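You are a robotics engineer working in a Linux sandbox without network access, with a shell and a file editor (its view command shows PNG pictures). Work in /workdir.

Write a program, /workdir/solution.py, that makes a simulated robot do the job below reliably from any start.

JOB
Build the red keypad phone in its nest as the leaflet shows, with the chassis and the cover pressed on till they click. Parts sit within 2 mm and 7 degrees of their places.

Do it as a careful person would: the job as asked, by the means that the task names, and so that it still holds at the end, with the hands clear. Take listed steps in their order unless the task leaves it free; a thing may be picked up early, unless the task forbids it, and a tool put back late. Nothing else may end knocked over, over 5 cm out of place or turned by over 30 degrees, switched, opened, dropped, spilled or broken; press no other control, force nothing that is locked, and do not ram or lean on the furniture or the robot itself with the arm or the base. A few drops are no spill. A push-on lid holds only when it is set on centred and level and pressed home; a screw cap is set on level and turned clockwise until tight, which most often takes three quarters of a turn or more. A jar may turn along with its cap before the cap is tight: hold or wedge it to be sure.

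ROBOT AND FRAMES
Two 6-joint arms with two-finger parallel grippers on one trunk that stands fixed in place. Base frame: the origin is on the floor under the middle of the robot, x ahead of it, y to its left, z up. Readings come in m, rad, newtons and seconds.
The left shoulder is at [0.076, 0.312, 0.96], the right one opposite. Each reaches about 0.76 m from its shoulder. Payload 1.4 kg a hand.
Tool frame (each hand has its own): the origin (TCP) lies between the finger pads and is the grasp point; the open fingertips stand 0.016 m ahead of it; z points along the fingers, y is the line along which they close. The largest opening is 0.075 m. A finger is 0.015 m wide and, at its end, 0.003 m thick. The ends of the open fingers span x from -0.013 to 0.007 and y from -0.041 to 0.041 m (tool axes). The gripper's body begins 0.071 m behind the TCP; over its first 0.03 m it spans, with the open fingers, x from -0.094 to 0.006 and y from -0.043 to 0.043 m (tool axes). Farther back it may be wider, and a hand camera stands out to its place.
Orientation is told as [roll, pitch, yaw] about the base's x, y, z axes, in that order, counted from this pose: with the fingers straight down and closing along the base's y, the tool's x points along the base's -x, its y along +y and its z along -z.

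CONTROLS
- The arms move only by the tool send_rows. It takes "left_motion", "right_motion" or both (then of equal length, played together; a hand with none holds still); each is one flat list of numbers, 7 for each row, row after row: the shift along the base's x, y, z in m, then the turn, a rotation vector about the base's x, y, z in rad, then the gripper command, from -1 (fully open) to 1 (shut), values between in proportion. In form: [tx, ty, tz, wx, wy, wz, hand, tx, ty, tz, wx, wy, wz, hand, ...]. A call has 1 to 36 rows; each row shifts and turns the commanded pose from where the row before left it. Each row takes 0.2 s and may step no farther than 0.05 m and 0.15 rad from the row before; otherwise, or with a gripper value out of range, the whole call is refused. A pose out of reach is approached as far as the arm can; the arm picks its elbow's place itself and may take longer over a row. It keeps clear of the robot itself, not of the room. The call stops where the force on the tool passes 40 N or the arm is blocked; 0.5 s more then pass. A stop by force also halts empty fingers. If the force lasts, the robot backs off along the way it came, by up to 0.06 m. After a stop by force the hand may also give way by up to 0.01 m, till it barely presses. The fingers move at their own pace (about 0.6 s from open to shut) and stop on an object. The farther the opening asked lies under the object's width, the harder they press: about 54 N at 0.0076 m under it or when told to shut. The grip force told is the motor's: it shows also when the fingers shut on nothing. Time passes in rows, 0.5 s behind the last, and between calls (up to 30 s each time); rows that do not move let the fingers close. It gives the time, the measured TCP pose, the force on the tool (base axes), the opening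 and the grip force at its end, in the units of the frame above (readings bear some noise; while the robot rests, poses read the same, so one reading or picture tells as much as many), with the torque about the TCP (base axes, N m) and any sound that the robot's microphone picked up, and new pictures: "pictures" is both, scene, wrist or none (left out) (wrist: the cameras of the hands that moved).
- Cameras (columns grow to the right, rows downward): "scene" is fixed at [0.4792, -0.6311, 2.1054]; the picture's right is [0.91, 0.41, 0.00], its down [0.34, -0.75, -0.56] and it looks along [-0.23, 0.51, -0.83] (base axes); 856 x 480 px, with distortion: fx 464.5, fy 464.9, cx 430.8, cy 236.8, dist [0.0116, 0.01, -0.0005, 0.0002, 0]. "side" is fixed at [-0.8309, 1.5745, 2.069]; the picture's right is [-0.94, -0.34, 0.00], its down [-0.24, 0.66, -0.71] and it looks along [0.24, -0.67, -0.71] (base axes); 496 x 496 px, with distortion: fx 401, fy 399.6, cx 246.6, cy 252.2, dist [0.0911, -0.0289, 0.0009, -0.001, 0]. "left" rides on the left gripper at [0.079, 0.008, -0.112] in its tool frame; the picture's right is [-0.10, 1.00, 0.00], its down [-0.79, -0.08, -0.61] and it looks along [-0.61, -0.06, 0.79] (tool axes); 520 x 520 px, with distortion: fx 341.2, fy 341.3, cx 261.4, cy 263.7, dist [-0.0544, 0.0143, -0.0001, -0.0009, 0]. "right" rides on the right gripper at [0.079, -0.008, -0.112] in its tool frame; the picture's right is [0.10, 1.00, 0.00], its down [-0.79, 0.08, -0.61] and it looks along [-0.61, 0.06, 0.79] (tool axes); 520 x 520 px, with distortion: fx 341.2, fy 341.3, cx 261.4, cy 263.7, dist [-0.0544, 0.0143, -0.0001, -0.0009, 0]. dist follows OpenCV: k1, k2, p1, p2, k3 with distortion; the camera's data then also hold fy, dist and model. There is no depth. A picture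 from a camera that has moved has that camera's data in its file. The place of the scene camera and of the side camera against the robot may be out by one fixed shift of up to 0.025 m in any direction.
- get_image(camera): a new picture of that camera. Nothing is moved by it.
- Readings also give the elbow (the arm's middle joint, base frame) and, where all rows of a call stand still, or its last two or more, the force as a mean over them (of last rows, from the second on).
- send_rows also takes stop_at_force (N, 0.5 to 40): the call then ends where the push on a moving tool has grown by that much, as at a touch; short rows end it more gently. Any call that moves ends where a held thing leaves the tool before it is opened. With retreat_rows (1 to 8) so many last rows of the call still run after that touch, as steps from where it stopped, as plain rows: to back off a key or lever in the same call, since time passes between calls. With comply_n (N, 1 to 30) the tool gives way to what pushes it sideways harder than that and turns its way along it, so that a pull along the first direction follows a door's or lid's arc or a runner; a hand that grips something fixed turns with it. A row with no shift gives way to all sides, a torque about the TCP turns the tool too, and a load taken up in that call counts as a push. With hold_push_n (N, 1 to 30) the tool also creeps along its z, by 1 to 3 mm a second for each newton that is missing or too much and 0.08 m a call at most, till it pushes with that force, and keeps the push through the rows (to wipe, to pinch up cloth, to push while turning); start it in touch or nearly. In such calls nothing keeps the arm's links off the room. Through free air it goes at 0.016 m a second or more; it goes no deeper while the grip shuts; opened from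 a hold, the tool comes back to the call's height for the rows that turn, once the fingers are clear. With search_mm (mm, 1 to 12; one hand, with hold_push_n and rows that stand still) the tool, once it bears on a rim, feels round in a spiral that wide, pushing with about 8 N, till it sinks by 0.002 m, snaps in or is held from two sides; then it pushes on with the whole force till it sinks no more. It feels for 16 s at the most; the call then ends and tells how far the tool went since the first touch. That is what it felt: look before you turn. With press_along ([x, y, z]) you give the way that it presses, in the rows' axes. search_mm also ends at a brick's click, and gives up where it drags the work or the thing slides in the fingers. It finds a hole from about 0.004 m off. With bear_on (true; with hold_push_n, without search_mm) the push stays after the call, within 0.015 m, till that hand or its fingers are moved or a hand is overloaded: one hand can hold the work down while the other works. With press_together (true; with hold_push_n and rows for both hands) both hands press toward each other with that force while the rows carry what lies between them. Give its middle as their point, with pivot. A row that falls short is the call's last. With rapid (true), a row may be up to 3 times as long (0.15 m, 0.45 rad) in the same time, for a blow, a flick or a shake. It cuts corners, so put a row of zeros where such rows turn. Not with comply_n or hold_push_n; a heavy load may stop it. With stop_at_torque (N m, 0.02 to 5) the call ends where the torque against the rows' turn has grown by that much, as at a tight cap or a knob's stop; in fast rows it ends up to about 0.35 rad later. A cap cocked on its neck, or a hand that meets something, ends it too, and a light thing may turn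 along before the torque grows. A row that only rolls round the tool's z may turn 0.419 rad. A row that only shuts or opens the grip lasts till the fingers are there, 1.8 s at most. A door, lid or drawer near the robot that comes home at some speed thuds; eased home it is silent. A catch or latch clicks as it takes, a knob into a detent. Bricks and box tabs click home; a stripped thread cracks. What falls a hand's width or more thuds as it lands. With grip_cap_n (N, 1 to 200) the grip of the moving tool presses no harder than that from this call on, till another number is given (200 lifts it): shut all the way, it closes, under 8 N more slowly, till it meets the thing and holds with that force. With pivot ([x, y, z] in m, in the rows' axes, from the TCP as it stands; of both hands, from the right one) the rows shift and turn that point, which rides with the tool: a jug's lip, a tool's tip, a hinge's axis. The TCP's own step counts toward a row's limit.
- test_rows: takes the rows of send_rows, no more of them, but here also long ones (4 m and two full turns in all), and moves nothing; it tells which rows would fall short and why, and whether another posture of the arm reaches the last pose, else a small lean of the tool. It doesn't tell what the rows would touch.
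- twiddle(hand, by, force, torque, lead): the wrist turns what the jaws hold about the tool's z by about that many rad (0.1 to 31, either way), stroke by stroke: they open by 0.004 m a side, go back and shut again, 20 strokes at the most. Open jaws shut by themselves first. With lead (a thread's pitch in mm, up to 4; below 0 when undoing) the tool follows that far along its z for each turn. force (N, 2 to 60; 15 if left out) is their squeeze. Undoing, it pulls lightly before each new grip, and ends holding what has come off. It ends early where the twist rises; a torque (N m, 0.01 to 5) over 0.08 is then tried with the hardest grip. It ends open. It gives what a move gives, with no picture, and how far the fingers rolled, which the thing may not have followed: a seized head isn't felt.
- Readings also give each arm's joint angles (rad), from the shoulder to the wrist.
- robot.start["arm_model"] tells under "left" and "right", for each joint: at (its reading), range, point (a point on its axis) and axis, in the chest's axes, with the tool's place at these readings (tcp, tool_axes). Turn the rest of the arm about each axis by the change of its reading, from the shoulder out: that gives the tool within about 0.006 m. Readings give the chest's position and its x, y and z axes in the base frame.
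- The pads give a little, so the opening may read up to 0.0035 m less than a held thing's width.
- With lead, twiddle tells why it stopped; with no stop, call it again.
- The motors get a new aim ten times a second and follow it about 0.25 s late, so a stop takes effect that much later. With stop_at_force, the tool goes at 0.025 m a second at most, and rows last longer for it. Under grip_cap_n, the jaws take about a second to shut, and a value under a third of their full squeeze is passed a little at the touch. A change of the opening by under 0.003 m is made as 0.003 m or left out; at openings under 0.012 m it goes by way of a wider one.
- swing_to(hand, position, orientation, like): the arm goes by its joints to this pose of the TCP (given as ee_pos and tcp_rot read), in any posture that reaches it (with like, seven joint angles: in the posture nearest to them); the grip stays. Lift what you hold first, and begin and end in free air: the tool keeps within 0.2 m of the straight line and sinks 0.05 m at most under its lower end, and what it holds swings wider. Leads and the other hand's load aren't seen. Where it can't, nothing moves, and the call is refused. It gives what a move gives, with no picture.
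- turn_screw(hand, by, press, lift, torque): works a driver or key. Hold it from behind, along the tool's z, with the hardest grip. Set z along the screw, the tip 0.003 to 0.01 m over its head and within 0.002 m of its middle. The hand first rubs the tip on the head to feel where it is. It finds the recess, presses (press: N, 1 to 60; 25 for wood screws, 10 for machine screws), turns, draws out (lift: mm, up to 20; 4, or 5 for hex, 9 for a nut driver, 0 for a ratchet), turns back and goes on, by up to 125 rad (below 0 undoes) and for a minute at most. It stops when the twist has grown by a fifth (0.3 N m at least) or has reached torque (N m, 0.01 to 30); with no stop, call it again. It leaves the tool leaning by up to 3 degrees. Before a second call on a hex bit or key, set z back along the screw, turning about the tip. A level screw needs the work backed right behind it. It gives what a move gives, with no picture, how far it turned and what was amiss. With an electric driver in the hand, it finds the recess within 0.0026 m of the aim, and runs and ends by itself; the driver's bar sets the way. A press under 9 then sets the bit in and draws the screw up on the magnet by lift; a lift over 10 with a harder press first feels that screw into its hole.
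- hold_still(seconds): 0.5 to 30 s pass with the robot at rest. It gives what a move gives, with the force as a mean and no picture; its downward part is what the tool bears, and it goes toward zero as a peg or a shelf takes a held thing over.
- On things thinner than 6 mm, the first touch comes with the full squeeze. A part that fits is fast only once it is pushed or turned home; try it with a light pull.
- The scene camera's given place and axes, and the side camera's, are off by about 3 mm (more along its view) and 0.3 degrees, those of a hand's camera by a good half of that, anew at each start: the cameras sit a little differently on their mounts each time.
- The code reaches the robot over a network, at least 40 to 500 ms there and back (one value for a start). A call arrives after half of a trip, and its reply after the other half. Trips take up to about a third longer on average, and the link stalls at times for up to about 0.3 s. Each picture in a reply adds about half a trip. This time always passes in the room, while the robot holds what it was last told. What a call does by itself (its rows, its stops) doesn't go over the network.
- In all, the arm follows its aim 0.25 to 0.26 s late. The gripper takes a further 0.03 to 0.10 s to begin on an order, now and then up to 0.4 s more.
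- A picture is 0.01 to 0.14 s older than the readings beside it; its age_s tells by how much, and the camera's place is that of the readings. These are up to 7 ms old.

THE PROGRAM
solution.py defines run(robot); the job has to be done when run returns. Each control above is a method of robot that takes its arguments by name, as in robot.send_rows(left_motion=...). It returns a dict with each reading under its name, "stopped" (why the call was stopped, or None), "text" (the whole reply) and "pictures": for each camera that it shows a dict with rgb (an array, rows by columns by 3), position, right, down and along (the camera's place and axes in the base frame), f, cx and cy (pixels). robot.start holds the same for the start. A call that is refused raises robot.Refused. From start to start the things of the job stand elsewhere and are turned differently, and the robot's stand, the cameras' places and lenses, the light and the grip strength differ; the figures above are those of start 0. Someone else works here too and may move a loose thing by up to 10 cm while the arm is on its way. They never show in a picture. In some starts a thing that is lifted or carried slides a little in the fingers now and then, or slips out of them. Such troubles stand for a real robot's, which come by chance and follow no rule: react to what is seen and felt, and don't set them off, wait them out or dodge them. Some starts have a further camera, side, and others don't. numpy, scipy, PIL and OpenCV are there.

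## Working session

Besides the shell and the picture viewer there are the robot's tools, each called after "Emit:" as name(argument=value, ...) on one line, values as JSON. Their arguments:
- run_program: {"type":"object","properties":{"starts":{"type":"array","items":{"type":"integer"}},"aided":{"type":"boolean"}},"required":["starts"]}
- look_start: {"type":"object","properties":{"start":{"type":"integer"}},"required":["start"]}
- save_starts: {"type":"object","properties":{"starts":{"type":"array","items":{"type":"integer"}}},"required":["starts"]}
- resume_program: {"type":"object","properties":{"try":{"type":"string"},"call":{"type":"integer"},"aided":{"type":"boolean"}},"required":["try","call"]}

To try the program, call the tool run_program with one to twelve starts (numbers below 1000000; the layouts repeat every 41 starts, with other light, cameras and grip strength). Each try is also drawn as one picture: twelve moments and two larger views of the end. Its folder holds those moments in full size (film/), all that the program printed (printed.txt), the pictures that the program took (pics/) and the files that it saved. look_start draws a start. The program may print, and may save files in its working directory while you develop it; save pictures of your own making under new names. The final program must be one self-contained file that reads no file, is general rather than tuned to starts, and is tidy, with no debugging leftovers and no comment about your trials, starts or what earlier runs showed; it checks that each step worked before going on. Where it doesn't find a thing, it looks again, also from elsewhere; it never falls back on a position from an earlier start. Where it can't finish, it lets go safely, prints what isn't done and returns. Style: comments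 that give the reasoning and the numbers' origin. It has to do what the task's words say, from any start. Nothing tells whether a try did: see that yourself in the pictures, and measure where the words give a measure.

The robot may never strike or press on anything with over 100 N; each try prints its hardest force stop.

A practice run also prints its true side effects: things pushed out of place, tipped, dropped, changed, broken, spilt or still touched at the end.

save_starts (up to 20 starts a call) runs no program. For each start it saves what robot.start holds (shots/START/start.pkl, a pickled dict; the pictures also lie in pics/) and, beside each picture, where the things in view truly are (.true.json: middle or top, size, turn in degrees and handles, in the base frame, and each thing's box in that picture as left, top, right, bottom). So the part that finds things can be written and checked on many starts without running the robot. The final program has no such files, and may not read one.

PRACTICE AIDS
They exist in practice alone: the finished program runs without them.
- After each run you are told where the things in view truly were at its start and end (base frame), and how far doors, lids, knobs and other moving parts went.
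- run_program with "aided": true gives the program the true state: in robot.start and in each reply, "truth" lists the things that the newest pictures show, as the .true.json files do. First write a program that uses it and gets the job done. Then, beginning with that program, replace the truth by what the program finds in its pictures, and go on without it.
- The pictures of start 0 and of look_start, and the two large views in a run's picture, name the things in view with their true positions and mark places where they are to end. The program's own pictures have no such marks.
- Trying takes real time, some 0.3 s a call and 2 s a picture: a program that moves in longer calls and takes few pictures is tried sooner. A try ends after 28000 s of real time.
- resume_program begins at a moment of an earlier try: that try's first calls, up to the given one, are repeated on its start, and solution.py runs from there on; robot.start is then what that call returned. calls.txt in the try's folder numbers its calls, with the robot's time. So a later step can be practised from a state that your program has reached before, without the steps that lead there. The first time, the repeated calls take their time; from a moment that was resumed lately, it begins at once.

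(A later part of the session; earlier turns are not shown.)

View /workdir/view/p.png

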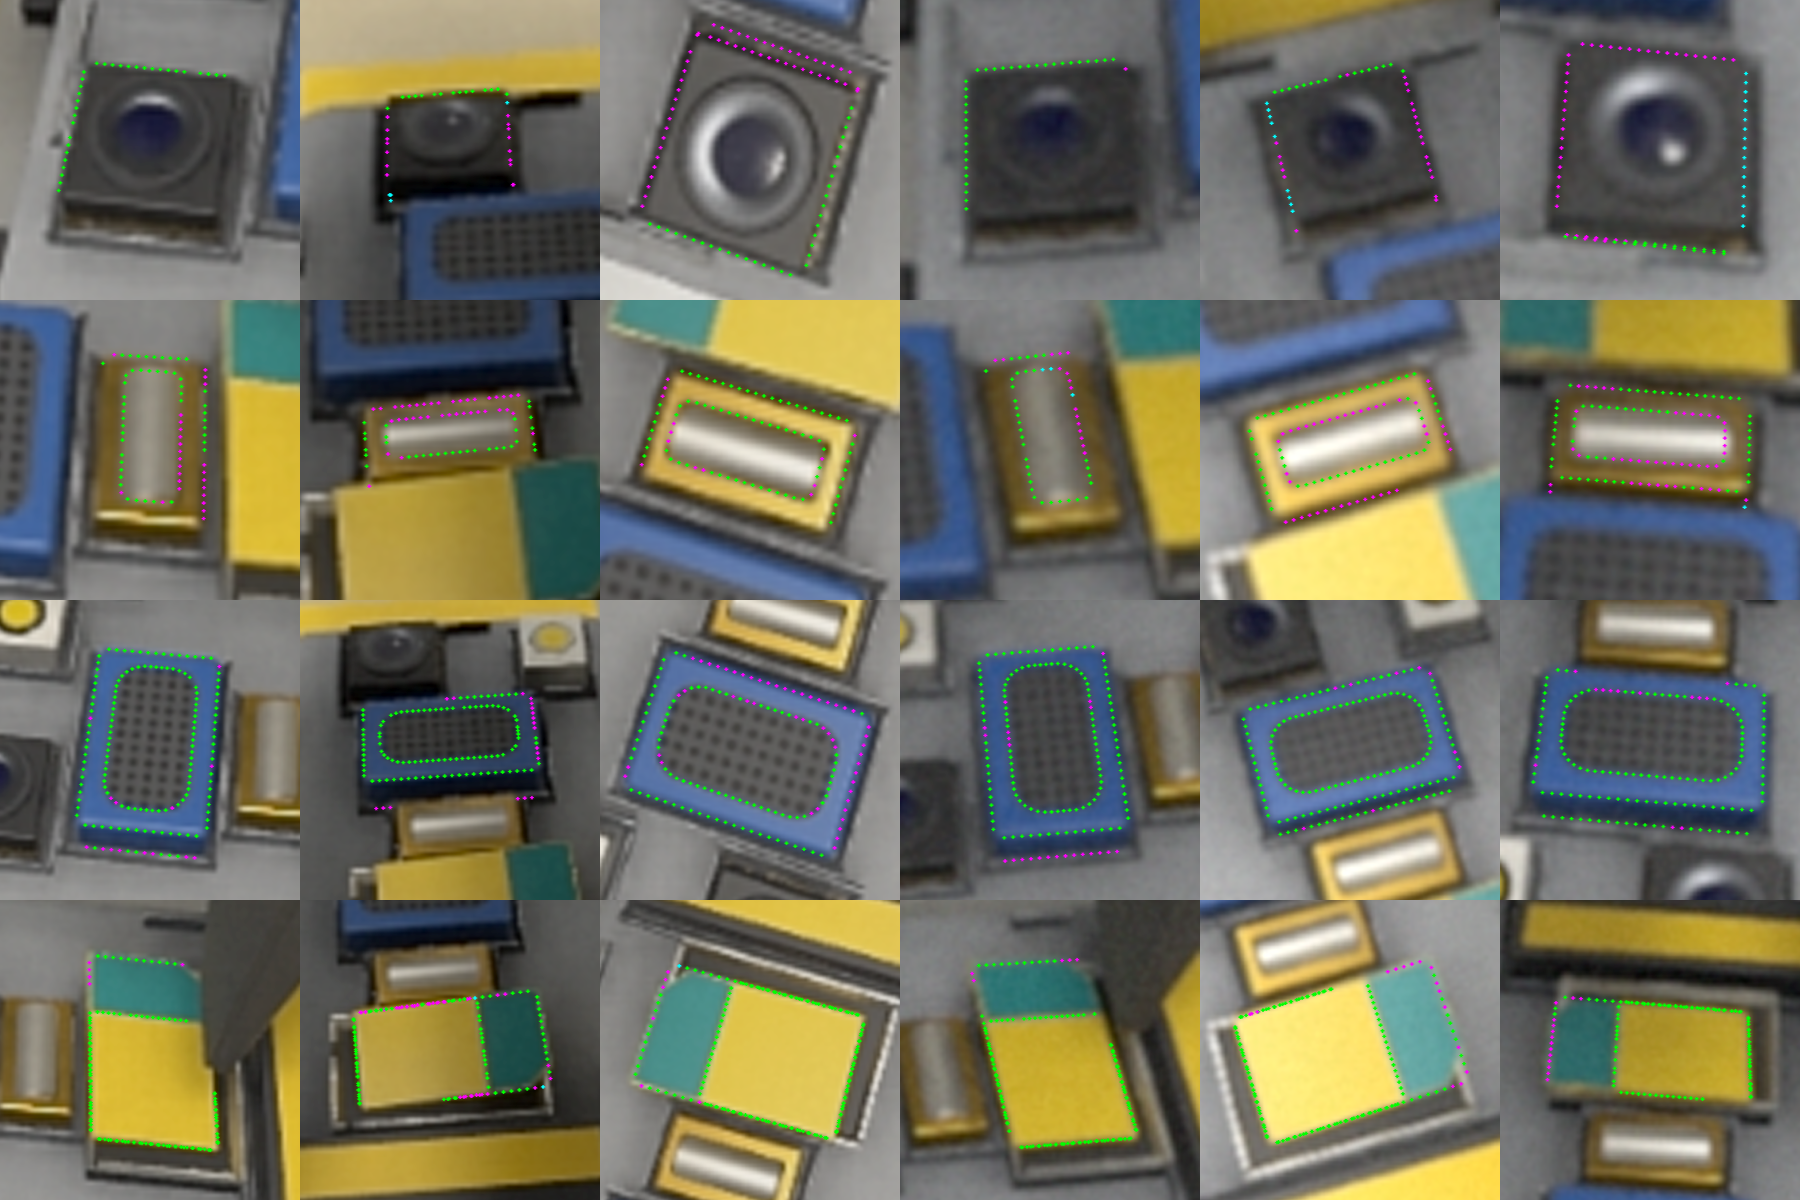

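```bash
cd /workdir; ls; ls src dev tools; wc -l src/*.py dev/*.py; cat build.sh
```

```text
build.sh
dev
pics
runs
shots
solution.py
src
start0
tools
view
dev:
exp1.py
exp2.py
exp3.py
exp4.py
hooks.py
photo.py
photo2.py
run1.py

src:
10_geom.py
20_shapes.py
25_models.py
30_vision.py
35_find.py
40_arm.py
50_world.py
60_plan.py
70_job.py

tools:
a1.py
a2.py
a3.py
a4.py
a5.py
a6.py
a7.py
agree.py
b1.py
b2.py
b3.py
ba.pkl
ba.py
boot.py
c1.pkl
c1.py
c2.py
c3.py
c4.py
c5.py
c6.py
c7.py
c8.py
crops.py
d1.py
d2.py
d3.py
dev.py
e1.py
e2.py
explib.py
fing.pkl
fing.py
k1.py
k2.pkl
k2.py
k3.py
k4.py
k5.py
k6.py
k7.py
kin.py
lg.sh
lib.py
looks.py
m1.py
m2.py
m3.py
plot.py
r2.py
r3.py
refine.py
v1.py
   62 src/10_geom.py
   87 src/20_shapes.py
   50 src/25_models.py
  306 src/30_vision.py
  112 src/35_find.py
  207 src/40_arm.py
  171 src/50_world.py
  102 src/60_plan.py
  153 src/70_job.py
   47 dev/exp1.py
   18 dev/exp2.py
   18 dev/exp3.py
   14 dev/exp4.py
   55 dev/hooks.py
   13 dev/photo.py
   21 dev/photo2.py
   10 dev/run1.py
 1446 total
#!/bin/bash
# usage: build.sh "<python dict args>" [runner]
cd /workdir
{ cat src/[1-8]*.py; echo; echo "CONFIG = dict($1)"; cat dev/hooks.py; cat dev/${2:-run1}.py; } > solution.py
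python -c "import ast;ast.parse(open('solution.py').read())"
```

```bash
cd /workdir; cat src/10_geom.py src/20_shapes.py src/25_models.py
```

```text
from collections import namedtuple

import cv2
import numpy as np
from scipy.spatial.transform import Rotation

MM = 0.001
DEG = np.pi / 180
UNITS = np.repeat([MM, DEG], 3)


# ---------------------------------------------------------------- geometry

def turn(vector):
    return Rotation.from_rotvec(vector).as_matrix()


def turn_of(matrix):
    return Rotation.from_matrix(matrix).as_rotvec()


def pose(rotation, position):
    frame = np.eye(4)
    frame[:3, :3], frame[:3, 3] = rotation, position
    return frame


def flat_pose(x, y, z, yaw=0.0):
    return pose(turn([0, 0, yaw]), [x, y, z])


def inverse(frame):
    return pose(frame[:3, :3].T, -frame[:3, :3].T @ frame[:3, 3])


def apply(frame, points):
    return np.asarray(points) @ frame[:3, :3].T + frame[:3, 3]


def nudged(frame, step):
    """The frame after a shift step[:3] and a turn step[3:] in its own axes."""
    return frame @ pose(turn(step[3:]), step[:3])


def step_between(start, end):
    """The step for which nudged(start, step) is end."""
    relative = inverse(start) @ end
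    return np.r_[relative[:3, 3], turn_of(relative[:3, :3])]


def yaw_of(frame):
    return np.arctan2(frame[1, 0], frame[0, 0])


def wrapped(angle):
    return (angle + np.pi) % (2 * np.pi) - np.pi



def nearest_turn(matrix):
    left, _, right = np.linalg.svd(matrix)
    return left @ right

# ------------------------------------------------------------------ shapes

BENCH_Z = 0.740
BENCH, BLUE, NAVY, TEAL = (195, 180, 145), (75, 170, 210), (55, 85, 165), (45, 120, 115)
RED, ORANGE, YELLOW, GREEN = (185, 55, 50), (230, 135, 45), (235, 195, 55), (45, 125, 65)
WHITE, STEEL, PLATE, GREY = (228, 228, 218), (195, 192, 185), (165, 165, 165), (140, 142, 150)
SMOKE, SLATE, BLACK = (70, 65, 65), (60, 60, 60), (40, 40, 42)
GOLD, BRASS = (215, 170, 70), (140, 105, 35)
SIDE_SHADE = 0.6


def slab(length, width, z0, z1, colour, at=(0, 0), radius=0.0, wall=np.inf, trust=1.0):
    """An upright block; with a wall it is open at the top, like a tray."""
    x, y = at
    return dict(low=(x - length / 2, y - width / 2, z0), high=(x + length / 2, y + width / 2, z1),
                colour=colour, radius=radius, wall=wall, trust=trust)


def patch(length, width, z, colour, at=(0, 0), radius=0.0, trust=1.0):
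    return slab(length, width, z, z + 0.02, colour, at, radius, trust=trust)


def disc(diameter, z, colour, at=(0, 0), trust=1.0):
    return patch(diameter, diameter, z, colour, at, diameter / 2, trust)


def ridge(length, width, z, at):
    """The thin wall round a pocket, which shows as a dark line."""
    return patch(length, width, z, None, at, trust=0.6)


class Shape:
    """Upright blocks with rounded corners, and points along their upper and lower rims."""

    def __init__(self, *blocks):
        self.low, self.high, self.radius, self.wall = (np.array([b[key] for b in blocks], float) * MM
                                                       for key in ('low', 'high', 'radius', 'wall'))
        self.colour = np.array([b['colour'] for b in blocks if b['colour'] is not None], float)
        self.middle = (self.low + self.high)[:, :2] / 2
        self.straight = (self.high - self.low)[:, :2] / 2 - self.radius[:, None]
        self.size = self.high.max(0) - self.low.min(0)
        rows = []
        for number, entry in enumerate(blocks):
            low, high = self.low[number, 2], self.high[number, 2]
            # A lower rim lies in its own shadow and is the less sure one.
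            rims = [(high, 1.0)] + [(low, 0.4)] * int(high - low > 0.6 * MM)
            for height, trust in rims * (entry['trust'] > 0):
                for spot, along, spacing in self.rim(number):
                    rows.append([*spot, height, *along, 0, spacing, trust * entry['trust'], number])
        rows = np.array(rows)
        self.points, self.along, self.spacing, self.trust = rows[:, :3], rows[:, 3:6], rows[:, 6], rows[:, 7]
        self.block = rows[:, 8].astype(int)
        self.lines = self.block >= len(self.colour)
        self.lot = (np.arange(len(rows)) * 0.618034) % 1

    def rim(self, number):
        middle, straight, radius = self.middle[number], self.straight[number], self.radius[number]
        spacing = np.clip((straight.max() + radius) / 12, 0.7 * MM, 4 * MM)
        for quarter in range(4):
            out = np.round([np.cos(quarter * np.pi / 2), np.sin(quarter * np.pi / 2)])
            along = np.array([-out[1], out[0]])
            half = straight @ np.abs(along) - (0.6 * MM if radius == 0 else 0)
            count = int(2 * half / spacing + 0.7)
            for share in (np.arange(count) + 0.5) / max(count, 1):
                yield middle + out * (straight + radius) + along * half * (2 * share - 1), along, spacing
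            count = int(radius * np.pi / 2 / spacing + 0.3)
            for angle in (np.arange(count) + 0.5) / max(count, 1) * np.pi / 2:
                ray = out * np.cos(angle) + along * np.sin(angle)
                yield middle + (out + along) * straight + ray * radius, (-ray[1], ray[0]), spacing


FINGER_PIECES = [
    [(5.4, 0, 15.1), (-6.3, 0, 15.1), (6.3, 2.5, 15.6), (-6.3, 2.5, 15.1), (6.4, 7.4, -12.2), (6.4, 0, -12.2),
     (-26.2, 0, -12.2)],
    [(6.4, 7.4, -12.2), (6.4, 0, -12.2), (-26.2, 0, -12.2), (6.8, 25.5, -57), (6.8, 0, -57), (-58, 0, -57),
     (-20, 27, -57)]]
FINGER_OUTLINE = [(5.39, 0, 15.09), (-6.28, 0, 15.08), (-35.6, 0, -25), (6.26, 2.51, 15.56), (6.35, 7.35, -12.16),
                  (6.74, 20.63, -45)]
BODY_BELOW = 0.29


def finger_points(points, side, opening):
    points = np.array(points, float) * MM
    points[:, 1] = side * (points[:, 1] + opening / 2)
    return points



# The parts as measured in close pictures, in mm. A part's x runs from the earpiece end of the
# phone to its microphone end, and its origin is the middle of its underside.
SHAPES = {
    'left mat': Shape(slab(190, 300, 0, 3, BLUE, radius=8)),
    'right mat': Shape(slab(190, 300, 0, 3, BLUE, radius=8)),
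    'nest': Shape(slab(163.1, 91.5, 0, 7.85, PLATE, trust=0), patch(163.1, 91.5, 7.9, PLATE, trust=0.5),
                  patch(9.05, 51.9, 9.1, YELLOW, (-75.45, 0)),
                  *[slab(24.85, 4.75, 8.1, 11.5, BLACK, (x * 54.83, y * 30)) for x in (-1, 1) for y in (-1, 1)],
                  *[slab(4.45, 16.45, 8.1, 11.5, BLACK, (x * 65, y * 19.7)) for x in (-1, 1) for y in (-1, 1)]),
    'face shell': Shape(slab(124.2, 54.2, 0, 4.1, RED, radius=8, wall=1.5),
                        patch(34.8, 33.8, 2.1, SMOKE, (-23.45, 0), 1), patch(2.9, 11.8, 2.1, SMOKE, (-53.4, 0), 1.4),
                        *[patch(6.5, 11.6, 2.1, SMOKE, (7.45 + 8.2 * row, y), 1.2)
                          for row in range(5) for y in (-13, 0, 13)]),
    'earpiece': Shape(slab(9.8, 18, 0.6, 4.5, BLACK), patch(7.85, 15.3, 5.15, STEEL),
                      *[patch(2, 2.3, 5.3, GOLD, (0, y)) for y in (-5, 5)]),
    'microphone': Shape(slab(9, 12.9, 1.1, 4.85, ORANGE), disc(5.8, 5.25, STEEL)),
    'display': Shape(slab(42, 39.9, 0, 5.05, STEEL, trust=0), patch(42, 39.9, 5.1, STEEL),
                     patch(15.7, 18, 5.35, ORANGE, (13.3, 0)), patch(3.1, 14, 5.4, BLACK, (6.9, 0))),
    'keypad': Shape(slab(44, 42, 0, 4.55, WHITE, trust=0), patch(44, 42, 4.6, WHITE), patch(2.9, 24, 5.1, GREEN, (-20, 0)),
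                    *[disc(3.05, 5, GREY, (7.95 * row + 0.4, y)) for row in range(-2, 3) for y in (-13, 0, 13)]),
    'main board': Shape(slab(116.2, 47.3, 0.3, 1.25, GREEN), patch(32, 30, 3.2, STEEL, (-26, 0)),
                        patch(18, 21, 3.2, STEEL, (17, -6.5)), patch(7.7, 8.6, 2.95, STEEL, (54.1, 0))),
    'chassis': Shape(slab(124, 54, 0, 7.1, GREY, radius=8), slab(17.4, 27.6, 7.1, 11, SLATE, (-2.7, 0)),
                     slab(17.5, 27.7, 11, 11.9, STEEL, (-2.7, 0), wall=0.9),
                     *[patch(1.7, 2.7, 11.5, GOLD, (x, y)) for x in (-5.3, -2.7, -0.1) for y in (-4, 4)],
                     *[patch(3.3, 2.1, 7.45, GOLD, (10.7, y)) for y in (-4, 0, 4)],
                     ridge(13.45, 11, 7.65, (-50.8, 15.6)), ridge(15.4, 14.8, 7.65, (-50.8, -8.2)),
                     ridge(17.3, 26, 7.65, (-33.1, 0)), ridge(12, 17.9, 7.65, (-18.3, 0)),
                     ridge(40.3, 46.1, 7.65, (28, 0)), ridge(10.4, 32, 7.65, (53.4, 0))),
    'vibration motor': Shape(slab(8.9, 16.1, 2.6, 4.2, BRASS), slab(8.9, 16.1, 0.7, 2.6, GREEN),
                             patch(5.2, 12.6, 4.45, PLATE, radius=1)),
    'torch lamp': Shape(slab(11, 9.1, 0.3, 5.45, WHITE), disc(4.2, 5.9, YELLOW)),
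    'camera': Shape(slab(13, 13, 1.2, 4.8, BLACK), slab(13, 13, 0, 1.2, GREEN)),
    'aerial': Shape(slab(6.8, 29.9, 0.4, 5.8, ORANGE)),
    'loudspeaker': Shape(slab(14.6, 23.6, 0.5, 5.7, NAVY), patch(9.9, 19.1, 6, SLATE, radius=3.5)),
    'test card': Shape(slab(15.1, 24.9, 0.3, 0.8, TEAL), patch(15.1, 16.8, 0.85, YELLOW, (0, -4.05))),
    'small battery': Shape(slab(38.1, 44.1, 0.5, 5.75, BLACK), patch(7.3, 40.4, 6.3, YELLOW, (-13.55, 0))),
    'battery cover': Shape(slab(124, 54, 0, 8.1, RED, radius=8), disc(6.8, 9.1, WHITE, (-50.6, 15.55)),
                           disc(9.2, 9.5, SMOKE, (-50.8, -8.2))),
}

# Each mat is a kit tray: its parts lie on risers at these spots, about 10 mm over the bench.
RISER_TOP = {'left mat': 10, 'right mat': 10.3}
KITS = {'left mat': {'face shell': (0, -108.1), 'main board': (0, -22.2), 'display': (-42.1, 56),
                     'keypad': (42.1, 56), 'earpiece': (-42.1, 122.1), 'microphone': (42.1, 122.1)},
        'right mat': {'small battery': (-56, 51.9), 'aerial': (6.1, 51.9), 'loudspeaker': (58.1, 51.9),
                      'camera': (-66.1, 120), 'torch lamp': (-22, 120), 'vibration motor': (22.1, 120),
                      'test card': (66.2, 120)}}
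```

```bash
cd /workdir; cat src/30_vision.py src/35_find.py
```

```text
# ------------------------------------------------------------------ seeing

SURE = (0, 0, 0, 0, 0, 0)


def tints(rgb):
    """Colours as log ratios of red and blue to green, which shade leaves alone, and log brightness."""
    logs = np.log(np.asarray(rgb, np.float32) + 12)
    return np.stack([logs[..., 0] - logs[..., 1], logs[..., 2] - logs[..., 1], logs.mean(-1)], -1)


def hues(rgb):
    """Tints with the brightness played down: a shadow can reverse its step at an edge, but not the hue's."""
    return tints(rgb) * np.float32([1, 1, 0.4])


class Thing:
    """A rigid thing: its shape, and its place in the frame of its host.

    The host is what carries it (a mat, the nest, the chassis, a hand), or None for what lies
    on the bench. Pictures may move the place away from the expected one as far as the doubt
    allows: the standard deviations of three shifts (mm) and three turns (degrees), in its own axes.
    """

    def __init__(self, name, shape, place, doubt=SURE, host=None):
        self.name, self.shape = name, shape
        self.put(place, doubt, host)

    def put(self, place, doubt, host=None):
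        self.place, self.expected, self.host = place, place, host
        self.doubt = np.array(doubt, float) * [MM, MM, MM, DEG, DEG, DEG]

    def chain(self):
        return [self] + (self.host.chain() if self.host else [])

    @property
    def frame(self):
        return self.host.frame @ self.place if self.host else self.place


class View:
    """One picture of a hand's camera; the camera is a Thing riding on the hand."""

    def __init__(self, picture, camera, opening):
        self.camera, self.opening, self.cast = camera, opening, np.zeros(3)
        self.rgb = picture['rgb']
        self.size = np.array(self.rgb.shape[1::-1])
        self.focal = np.array([picture['f'], picture.get('fy', picture['f'])])
        self.centre = np.array([picture['cx'], picture['cy']])
        self.dist = np.array(picture.get('dist', np.zeros(5)), float)
        self.smooth = cv2.GaussianBlur(self.rgb.astype(np.float32), (0, 0), 0.6)
        self.free = self.free_of_hand()
        # How much darker a pixel is than its surroundings, scaled to compare with the step at an edge.
        light = np.log(self.smooth.mean(2) + 12)
        self.darkness = 250 * (cv2.GaussianBlur(light, (0, 0), 2.5) - cv2.GaussianBlur(light, (0, 0), 0.9))

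    def pixels(self, points):
        """Where points, given in the camera's axes, show in the picture."""
        depth = np.maximum(points[..., 2], 1e-3)
        x, y = np.clip(points[..., 0] / depth, -2, 2), np.clip(points[..., 1] / depth, -2, 2)
        k1, k2, p1, p2, k3 = self.dist
        r2 = x * x + y * y
        gain = 1 + r2 * (k1 + r2 * (k2 + r2 * k3))
        bent = np.stack([x * gain + 2 * p1 * x * y + p2 * (r2 + 2 * x * x),
                         y * gain + p1 * (r2 + 2 * y * y) + 2 * p2 * x * y], -1)
        return bent * self.focal + self.centre

    def project(self, points):
        return self.pixels(apply(inverse(self.camera.frame), points))

    def free_of_hand(self, margin=3):
        """Mask of the pixels that neither fingers nor gripper body hide."""
        hidden = np.zeros(self.rgb.shape[:2], np.uint8)
        for side in (-1, 1):
            for piece in FINGER_PIECES:
                corners = finger_points(piece, side, self.opening)
                outline = self.pixels(apply(inverse(self.camera.place), corners))
                cv2.fillConvexPoly(hidden, cv2.convexHull(np.round(outline).astype(np.int32)), 1)
        hidden[int(self.centre[1] + BODY_BELOW * self.focal[1]):] = 1
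        hidden[[0, -1]] = hidden[:, [0, -1]] = 1
        return cv2.dilate(hidden, np.ones((2 * margin + 1,) * 2, np.uint8)) == 0

    def shows(self, pixels):
        index = np.clip(np.round(pixels), 0, self.size - 1).astype(int)
        return self.free[index[..., 1], index[..., 0]]

    def colours(self, pixels):
        grid = pixels.astype(np.float32)
        return cv2.remap(self.smooth, grid[..., 0], grid[..., 1], cv2.INTER_CUBIC,
                         borderMode=cv2.BORDER_REPLICATE)


def cast(things, origin, rays):
    """Trace rays through the things' blocks: (length, colour, thing index) of the first hits."""
    length = np.where(rays[:, 2] < 0, (BENCH_Z - origin[2]) / np.minimum(rays[:, 2], -1e-6), 1e3)
    colour = np.tile(np.array(BENCH, float), (len(rays), 1))
    owner = np.full(len(rays), -1)
    for number, thing in enumerate(things):
        shape, back = thing.shape, inverse(thing.frame)
        start = apply(back, origin)
        local = rays @ back[:3, :3].T
        rate = 1 / np.where(np.abs(local) < 1e-9, 1e-9, local)
        a, b = (shape.low.min(0) - start) * rate, (shape.high.max(0) - start) * rate
        near = np.nonzero(np.minimum(a, b).max(1) <= np.maximum(a, b).min(1))[0]
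        if not len(near):
            continue
        low, high, middle, straight, radius, wall = (values[:len(shape.colour)] for values in (
            shape.low, shape.high, shape.middle, shape.straight, shape.radius, shape.wall))
        a, b = (low - start) * rate[near, None], (high - start) * rate[near, None]
        entries = np.minimum(a, b)
        entry, leave = entries.max(2), np.maximum(a, b).min(2)
        on_top = entries[..., 2] == entry
        # How far inside the rounded outline the ray is, on entering and on leaving a block.
        inside = []
        for way in (entry, leave):
            beyond = np.abs(start[:2] + way[..., None] * local[near, None, :2] - middle) - straight
            outside = np.maximum(beyond, 0)
            inside.append(radius - np.hypot(outside[..., 0], outside[..., 1]) - np.minimum(beyond.max(2), 0))
        hits = (entry <= leave) & (entry > 0) & (np.maximum(*inside) > -1e-7)
        hollow = inside[0] > wall
        on_top = np.where(hollow, inside[1] > 1e-6, on_top)
        entry = np.where(hits, np.where(hollow, leave, entry), np.inf)
        block, rows = entry.argmin(1), np.arange(len(near))
        first = entry[rows, block] < length[near]
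        rows, block, near = rows[first], block[first], near[first]
        length[near], owner[near] = entry[rows, block], number
        colour[near] = shape.colour[block] * np.where(on_top[rows, block], 1, SIDE_SHADE)[:, None]
    return length, colour, owner


class Edges:
    """The points of the things' edges that a view should show, with the colour step at each."""

    def __init__(self, view, things, tracked=None):
        self.view, self.things = view, things
        camera = view.camera.frame
        found = []
        for number, thing in enumerate(things):
            if tracked is not None and thing not in tracked:
                continue
            shape, to_camera = thing.shape, inverse(camera) @ thing.frame
            points = apply(to_camera, shape.points)
            pixels = view.pixels(points)
            along = view.pixels(apply(to_camera, shape.points + shape.along * shape.spacing[:, None])) - pixels
            spacing = np.linalg.norm(along, axis=1) + 1e-9
            # About one point in 3.5 px: closer ones would only repeat each other.
            keep = (points[:, 2] > 0.03) & view.shows(pixels) & (shape.lot < spacing / (3.5 if shape.size[0] > 0.03 else 1.5))
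            normal = along[keep, ::-1] / spacing[keep, None] * [-1, 1]
            found.append((np.full(keep.sum(), number), np.nonzero(keep)[0], points[keep], normal, shape.lines[keep]))
        owner, index, points, normal, lines = (np.concatenate(column) for column in zip(*found))
        across = np.array([-2.2, -0.7, 0.7, 2.2])
        rays = np.repeat((points / points[:, 2:])[:, None], 4, 1)
        rays[..., :2] += normal[:, None] * across[:, None] / view.focal
        depth, colour, hit = cast(things, camera[:3, 3], rays.reshape(-1, 3) @ camera[:3, :3].T)
        depth, colour, hit = depth.reshape(-1, 4), colour.reshape(-1, 4, 3), hit.reshape(-1, 4)
        steps = np.diff(hues(colour), axis=1)
        # The three steps' strengths, in brightness or in hue, on the scale of the colour values.
        sizes = np.maximum(np.linalg.norm(np.diff(colour, axis=1), axis=2), 300 * np.linalg.norm(steps[..., :2], axis=2))
        strength, beside = sizes[:, 1], sizes[:, [0, 2]].max(1)
        seen = (hit[:, 1:3] == owner[:, None]).any(1) & (depth[:, 1:3].min(1) > points[:, 2] - 1.5 * MM)
        # A second edge right beside this one would pull it off its place.
        keep = seen & np.where(lines, sizes.max(1) < 45, (strength > 45) & (beside < 0.6 * strength))
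        strength[lines] = 120
        self.owner, self.index, self.normal = owner[keep], index[keep], normal[keep]
        self.lines = lines[keep]
        self.step = steps[keep, 1] / (np.linalg.norm(steps[keep, 1], axis=1, keepdims=True) + 1e-9)
        self.trust = np.minimum(strength[keep] / 120, 1) / (1 + 3 * beside[keep] / strength[keep])
        self.local = np.zeros((len(self.owner), 3))
        for number in np.unique(self.owner):
            mine = self.owner == number
            self.local[mine] = things[number].shape.points[self.index[mine]]
            self.trust[mine] *= things[number].shape.trust[self.index[mine]]

    def in_camera(self):
        points, back = np.zeros_like(self.local), inverse(self.view.camera.frame)
        for number in np.unique(self.owner):
            mine = self.owner == number
            points[mine] = apply(back @ self.things[number].frame, self.local[mine])
        return points

    def search(self, reach):
        """Find each edge in the picture, up to reach pixels to either side."""
        pixels = self.view.pixels(self.in_camera())
        across = np.arange(-reach - 1, reach + 1.01, 0.5)
        line = pixels[:, None] + self.normal[:, None] * across[:, None]
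        sideways = (self.normal[:, ::-1] * [1, -1])[:, None]
        profile = sum(self.view.colours(line + sideways * shift) for shift in (-1, 0, 1)) / 3
        size = np.linalg.norm(profile[:, 2:] - profile[:, :-2], axis=2)
        hue = hues(np.maximum(profile, 0))
        slope = cv2.blur(hue[:, 2:] - hue[:, :-2], (3, 1))
        match = (slope * self.step[:, None]).sum(2) / (np.linalg.norm(slope, axis=2) + 1e-6)
        score = size * np.clip(0.3 + match, 0, 1)
        if self.lines.any():
            grid = line[self.lines, 1:-1].astype(np.float32)
            score[self.lines] = cv2.remap(self.view.darkness, grid[..., 0], grid[..., 1], cv2.INTER_CUBIC).clip(0)
        middle = score[:, 1:-1]
        peaks = (middle >= score[:, :-2]) & (middle > score[:, 2:]) & self.view.shows(line[:, 2:-2])
        ranked = np.sqrt(middle) * peaks * np.exp(-0.5 * (across[2:-2] / reach) ** 2)
        best, rows = ranked.argmax(1) + 1, np.arange(len(pixels))
        before, peak, after = score[rows, best - 1], score[rows, best], score[rows, best + 1]
        fine = np.clip(0.25 * (before - after) / np.minimum(before - 2 * peak + after, -1e-6), -0.5, 0.5)
        self.found = pixels + self.normal * (across[best + 1] + fine)[:, None]
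        self.weight = self.trust * (ranked.max(1) > 0) * np.clip((peak - 4) / 16, 0, 1)

    def misses(self):
        return ((self.view.pixels(self.in_camera()) - self.found) * self.normal).sum(1)

    def slopes(self, free):
        """How each miss changes with a step of each of the free things."""
        camera, points = self.view.camera, self.in_camera()
        push = np.c_[self.normal * self.view.focal, np.zeros(len(points))] / points[:, 2:]
        push[:, 2] = -(push[:, :2] * points[:, :2]).sum(1) / points[:, 2]
        columns = []
        for thing in free:
            moved = np.array([thing in other.chain() for other in self.things], float)[self.owner]
            moved -= thing in camera.chain()
            to_thing = inverse(thing.frame) @ camera.frame
            local_push = push @ to_thing[:3, :3].T * moved[:, None]
            columns += [local_push, np.cross(apply(to_thing, points), local_push)]
        return np.hstack(columns)

    def agreement(self, thing=None, within=1.0):
        """(share, number) of the expected edge points that the picture has where they should be."""
        mine = np.ones(len(self.owner), bool) if thing is None else self.owner == self.things.index(thing)
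        good = (np.abs(self.misses()) < within) & (self.weight > 0.25 * self.trust) & mine
        return self.trust[good].sum() / max(self.trust[mine].sum(), 1e-6), int(good.sum())


def fit(view, things, free, reaches, tracked=None):
    """Move the free things, within their doubt, till the edges lie on those of the picture."""
    firmness = np.concatenate([1 / np.maximum(thing.doubt, 1e-7) ** 2 for thing in free])
    for number, reach in enumerate(reaches):
        if number == 0 or reaches[number - 1] > 3:
            edges = Edges(view, things, tracked)
        if len(edges.owner) < 8:
            return None
        edges.search(reach)
        for scale in (reach / 2, reach / 3, reach / 4):
            misses, slopes = edges.misses(), edges.slopes(free)
            # Neighbouring points err together, so each counts as if it were good to a pixel only.
            weight = edges.weight / (1 + (misses / scale) ** 2) ** 2 / max(1, reach / 3) ** 2
            off = np.concatenate([step_between(thing.expected, thing.place) for thing in free])
            normal = slopes.T @ (slopes * weight[:, None]) + np.diag(firmness)
            steps = -np.linalg.solve(normal, slopes.T @ (weight * misses) + firmness * off)
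            for thing, step in zip(free, steps.reshape(-1, 6)):
                thing.place = nudged(thing.place, step)
    edges.spread = np.linalg.inv(normal)
    return edges


def likeness(edges, points, pick, blur):
    """How well the picture bears out the picked edge points, for each set of places in the camera's axes."""
    view = edges.view
    blurred = cv2.GaussianBlur(hues(view.smooth), (0, 0), blur)
    slope = np.dstack([cv2.Sobel(blurred, -1, 1, 0), cv2.Sobel(blurred, -1, 0, 1)]) / 8
    slope *= view.free[..., None] / (np.linalg.norm(slope, axis=2, keepdims=True) + 0.035 / blur)
    dark = cv2.GaussianBlur(view.darkness.clip(0), (0, 0), 0.7 * blur)
    slope = np.dstack([slope, view.free * dark / (dark + 10)])
    wanted = np.c_[(edges.normal[pick, :, None] * edges.step[pick, None]).reshape(-1, 6), edges.lines[pick]]
    wanted = wanted.astype(np.float32)
    scores = []
    for batch in np.array_split(points, 1 + len(points) // 500):
        index = np.clip(np.round(view.pixels(batch)), 0, view.size - 1).astype(int)
        scores.append(np.maximum(np.einsum('tpc,pc->tp', slope[index[..., 1], index[..., 0]], wanted), 0).mean(1))
    return np.concatenate(scores)


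def strongest(edges, count):
    """A spread of the most trusted edge points."""
    return np.argsort(-edges.trust * (1 + np.cos(np.arange(len(edges.trust)) * 2.4)))[:count]


def camera_turns(view, things, span, tracked=None, count=3):
    """The turns of the camera, up to span about each axis, that best lay the edges on the picture."""
    edges = Edges(view, things, tracked)
    if len(edges.owner) < 8:
        return []
    pick = strongest(edges, 220)
    # 0.8 degrees are 5 px, the width of the blurred edges; a roll moves them half as far.
    tilts, rolls = (np.arange(-round(span / step), round(span / step) + 1) * step
                    for step in (0.8 * DEG, 1.6 * DEG))
    turns = np.stack(np.meshgrid(tilts, tilts, rolls), -1).reshape(-1, 3)
    scores = likeness(edges, edges.in_camera()[pick].astype(np.float32) @ turn(turns).astype(np.float32), pick, 2.5)
    best = []
    while len(best) < count and scores.max() > 0:
        best.append(turns[scores.argmax()])
        scores[np.linalg.norm((turns - best[-1]) * [1, 1, 0.5], axis=1) < 1.7 * DEG] = 0
    return best


def slide_to_fit(view, things, part):
    """Try the part at all shifts and turns in its own plane, up to three times its doubt, and keep the best."""
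    edges = Edges(view, things, [part])
    if len(edges.owner) < 4:
        return
    pick = strongest(edges, 120)
    # Steps of about a pixel at the part's rim.
    pace = np.array([0.4 * MM, 0.4 * MM, 0.8 * MM / np.hypot(*part.shape.size[:2])])
    doubt = np.maximum(part.doubt[[0, 1, 5]], pace / 3)
    counts = np.minimum(np.round(3 * doubt / pace), [12, 12, 6])
    steps = np.stack(np.meshgrid(*[np.arange(-count, count + 1) for count in counts]), -1).reshape(-1, 3) * pace
    moved = edges.local[pick] @ turn(steps[:, 2:] * [0, 0, -1]) + (steps * [1, 1, 0])[:, None]
    scores = likeness(edges, apply(inverse(view.camera.frame) @ part.frame, moved).astype(np.float32), pick, 0.7)
    x, y, yaw = steps[(scores * (1 - 0.01 * ((steps / doubt) ** 2).sum(1))).argmax()]
    part.place = part.place @ flat_pose(x, y, 0, yaw)


# ----------------------------------------------------------------- finding

def colour_cast(views):
    """What a camera adds to the tints, judged by the bench, which fills most of a view from above."""
    seen = np.concatenate([tints(view.smooth[view.free][::7]) for view in views]) - tints(BENCH)
    cast_now = np.zeros(3)
    for width in (0.25, 0.15, 0.08):
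        cast_now = np.median(seen[np.abs(seen - cast_now)[:, :2].max(1) < width], 0)
    return cast_now


def unlikeness(seen, colour):
    """0 for the same colour, 1 for another one. Glare pales strong colours, shadows darken all."""
    wanted = tints(colour)
    off = seen - wanted
    spread = 0.09 + 0.3 * np.hypot(wanted[..., 0], wanted[..., 1])
    return 1 - np.exp(-0.5 * ((off[..., :2] ** 2).sum(-1) / spread ** 2 + (off[..., 2] / 0.55) ** 2))


def sightings(view, group, others, area, cell, count=3):
    """Likely places (score, frame) of group[0], with what it carries, in the area (x0, x1, y0, y1).

    The picture is laid flat on the level of the thing's top, and the thing's colours as seen
    from above are slid over it at every turn. A cell counts as far as it looks more like the
    thing than like the grounds; a band round the thing counts against it if it looks alike too.
    """
    thing = group[0]
    frame, size = thing.frame, thing.shape.size
    radius = np.hypot(*size[:2]) / 2 + 3 * cell
    half = int(radius / cell)
    xs, ys = (np.arange(low - half * cell, high + half * cell, cell) for low, high in (area[:2], area[2:]))
    level = frame[2, 3] + thing.shape.high[0, 2]
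    grid = np.stack(np.broadcast_arrays(xs[:, None], ys, level), -1)
    pixels, eye = view.project(grid), view.camera.frame[:3, 3]
    seen, shown = tints(view.colours(pixels)) - view.cast, view.shows(pixels)
    behind = cast(others, eye, (grid - eye).reshape(-1, 3))[1].reshape(grid.shape)
    grounds = [behind, BENCH] + [BLUE] * bool(others and thing.name not in KITS)
    ground = np.min([unlikeness(seen, colour) for colour in grounds], 0)

    steps = np.arange(-2 * half, 2 * half + 1) * cell / 2
    spots = apply(frame, np.stack(np.broadcast_arrays(steps[:, None], steps, size[2]), -1).reshape(-1, 3))
    above = frame[:3, 3] + [0, 0, 50]
    _, colours, owner = cast(group, above, spots - above)
    covered = (owner >= 0).reshape(len(steps), -1).astype(np.float32)
    palette, which, amount = np.unique(colours[owner >= 0], axis=0, return_inverse=True, return_counts=True)
    layers = []
    for number, colour in enumerate(palette):
        gain = (ground - unlikeness(seen, colour)) * shown
        if amount[number] >= 8:
            stencil = np.zeros(len(owner), np.float32)
            stencil[np.nonzero(owner >= 0)[0][which.ravel() == number]] = 1
            # The small marks tell which way round the thing lies, so they count the more.
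            layers.append((gain, stencil.reshape(covered.shape) * min(3, float(amount.max() / amount[number]) ** 0.5)))
        if number == amount.argmax():
            layers.append((-np.maximum(gain, 0), cv2.dilate(covered, np.ones((9, 9))) - covered))

    turn_step = min(15 * DEG, 1.5 * cell / radius)
    yaws = np.linspace(-np.pi, np.pi, 2 * int(np.pi / turn_step), endpoint=False)
    best, best_yaw = -np.inf, 0
    for yaw in yaws:
        warp = cv2.getRotationMatrix2D((2 * half, 2 * half), yaw / DEG, 1)
        score = sum(cv2.matchTemplate(gain.astype(np.float32), cv2.blur(cv2.warpAffine(stencil, warp, covered.shape),
                                                                        (3, 3))[::2, ::2], cv2.TM_CCORR)
                    for gain, stencil in layers) / covered.sum() * 4
        best, best_yaw = np.maximum(best, score), np.where(score > best, yaw, best_yaw)
    found = []
    rows, columns = np.indices(best.shape)
    while len(found) < count and best.max() > 0.1:
        row, column = np.unravel_index(best.argmax(), best.shape)
        found.append((best.max(), flat_pose(xs[row + half], ys[column + half], frame[2, 3], best_yaw[row, column])))
        best[np.hypot(rows - row, columns - column) * cell < size[:2].min() / 2 + cell] = 0
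    return found


def settle_camera(views):
    """Correct the camera's place on the hand by the outline of the open fingers in these views."""
    view, camera = views[0], views[0].camera
    # The dark fingers stay put while the ground changes, so the brightest picture shows them clean.
    bright = np.max([other.smooth.max(2) for other in views], 0)
    corners = np.array([finger_points(FINGER_OUTLINE, side, view.opening) for side in (-1, 1)])
    spots = [(a, b, share) for a, b, count in ((0, 1, 5), (1, 2, 25), (3, 4, 20), (4, 5, 15), (0, 3, 2))
             for share in np.linspace(0.15, 0.8, count)]
    points = np.concatenate([[side[a] + (side[b] - side[a]) * share for a, b, share in spots] for side in corners])
    ahead = points + 1e-3 * np.concatenate([[side[b] - side[a] for a, b, _ in spots] for side in corners])
    inner = np.repeat([finger_points([(0, 2, -10)], side, view.opening)[0] for side in (-1, 1)], len(spots), 0)
    given, step = camera.place, np.zeros(6)
    firmness = np.repeat([1 / (1.5 * MM) ** 2, 1 / (0.17 * DEG) ** 2], 3)

    def shown(where, step):
        return view.pixels(apply(inverse(nudged(given, step)), where))

    for reach in (14, 10, 8, 6, 4, 3, 2, 2):
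        pixels = shown(points, step)
        normal = (shown(ahead, step) - pixels)[:, ::-1] * [-1, 1]
        normal *= np.sign(((pixels - shown(inner, step)) * normal).sum(1, keepdims=True))
        normal /= np.linalg.norm(normal, axis=1, keepdims=True)
        across = np.arange(-reach, reach + 0.01, 0.25)
        grid = (pixels[:, None] + normal[:, None] * across[:, None]).astype(np.float32)
        profile = cv2.remap(bright, grid[..., 0], grid[..., 1], cv2.INTER_CUBIC)
        rise = np.gradient(profile, axis=1) * (profile < 170)
        peak = np.maximum(rise - 0.7 * rise.max(1, keepdims=True), 0) + 1e-9
        peak *= np.abs(across - across[rise.argmax(1), None]) < 1.5
        misses = -(peak * across).sum(1) / peak.sum(1)
        weight = 4 * (rise.max(1) > 4) / (1 + (misses / (reach / 8 + 0.1)) ** 2)
        slopes = np.stack([((shown(points, step + 1e-5 * unit) - pixels) * normal).sum(1) / 1e-5 for unit in np.eye(6)], 1)
        step -= np.linalg.solve(slopes.T @ (slopes * weight[:, None]) + np.diag(firmness),
                                slopes.T @ (weight * misses) + firmness * step)
    camera.put(nudged(given, step), SURE, camera.host)
    for other in views:
        other.free = other.free_of_hand()
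```

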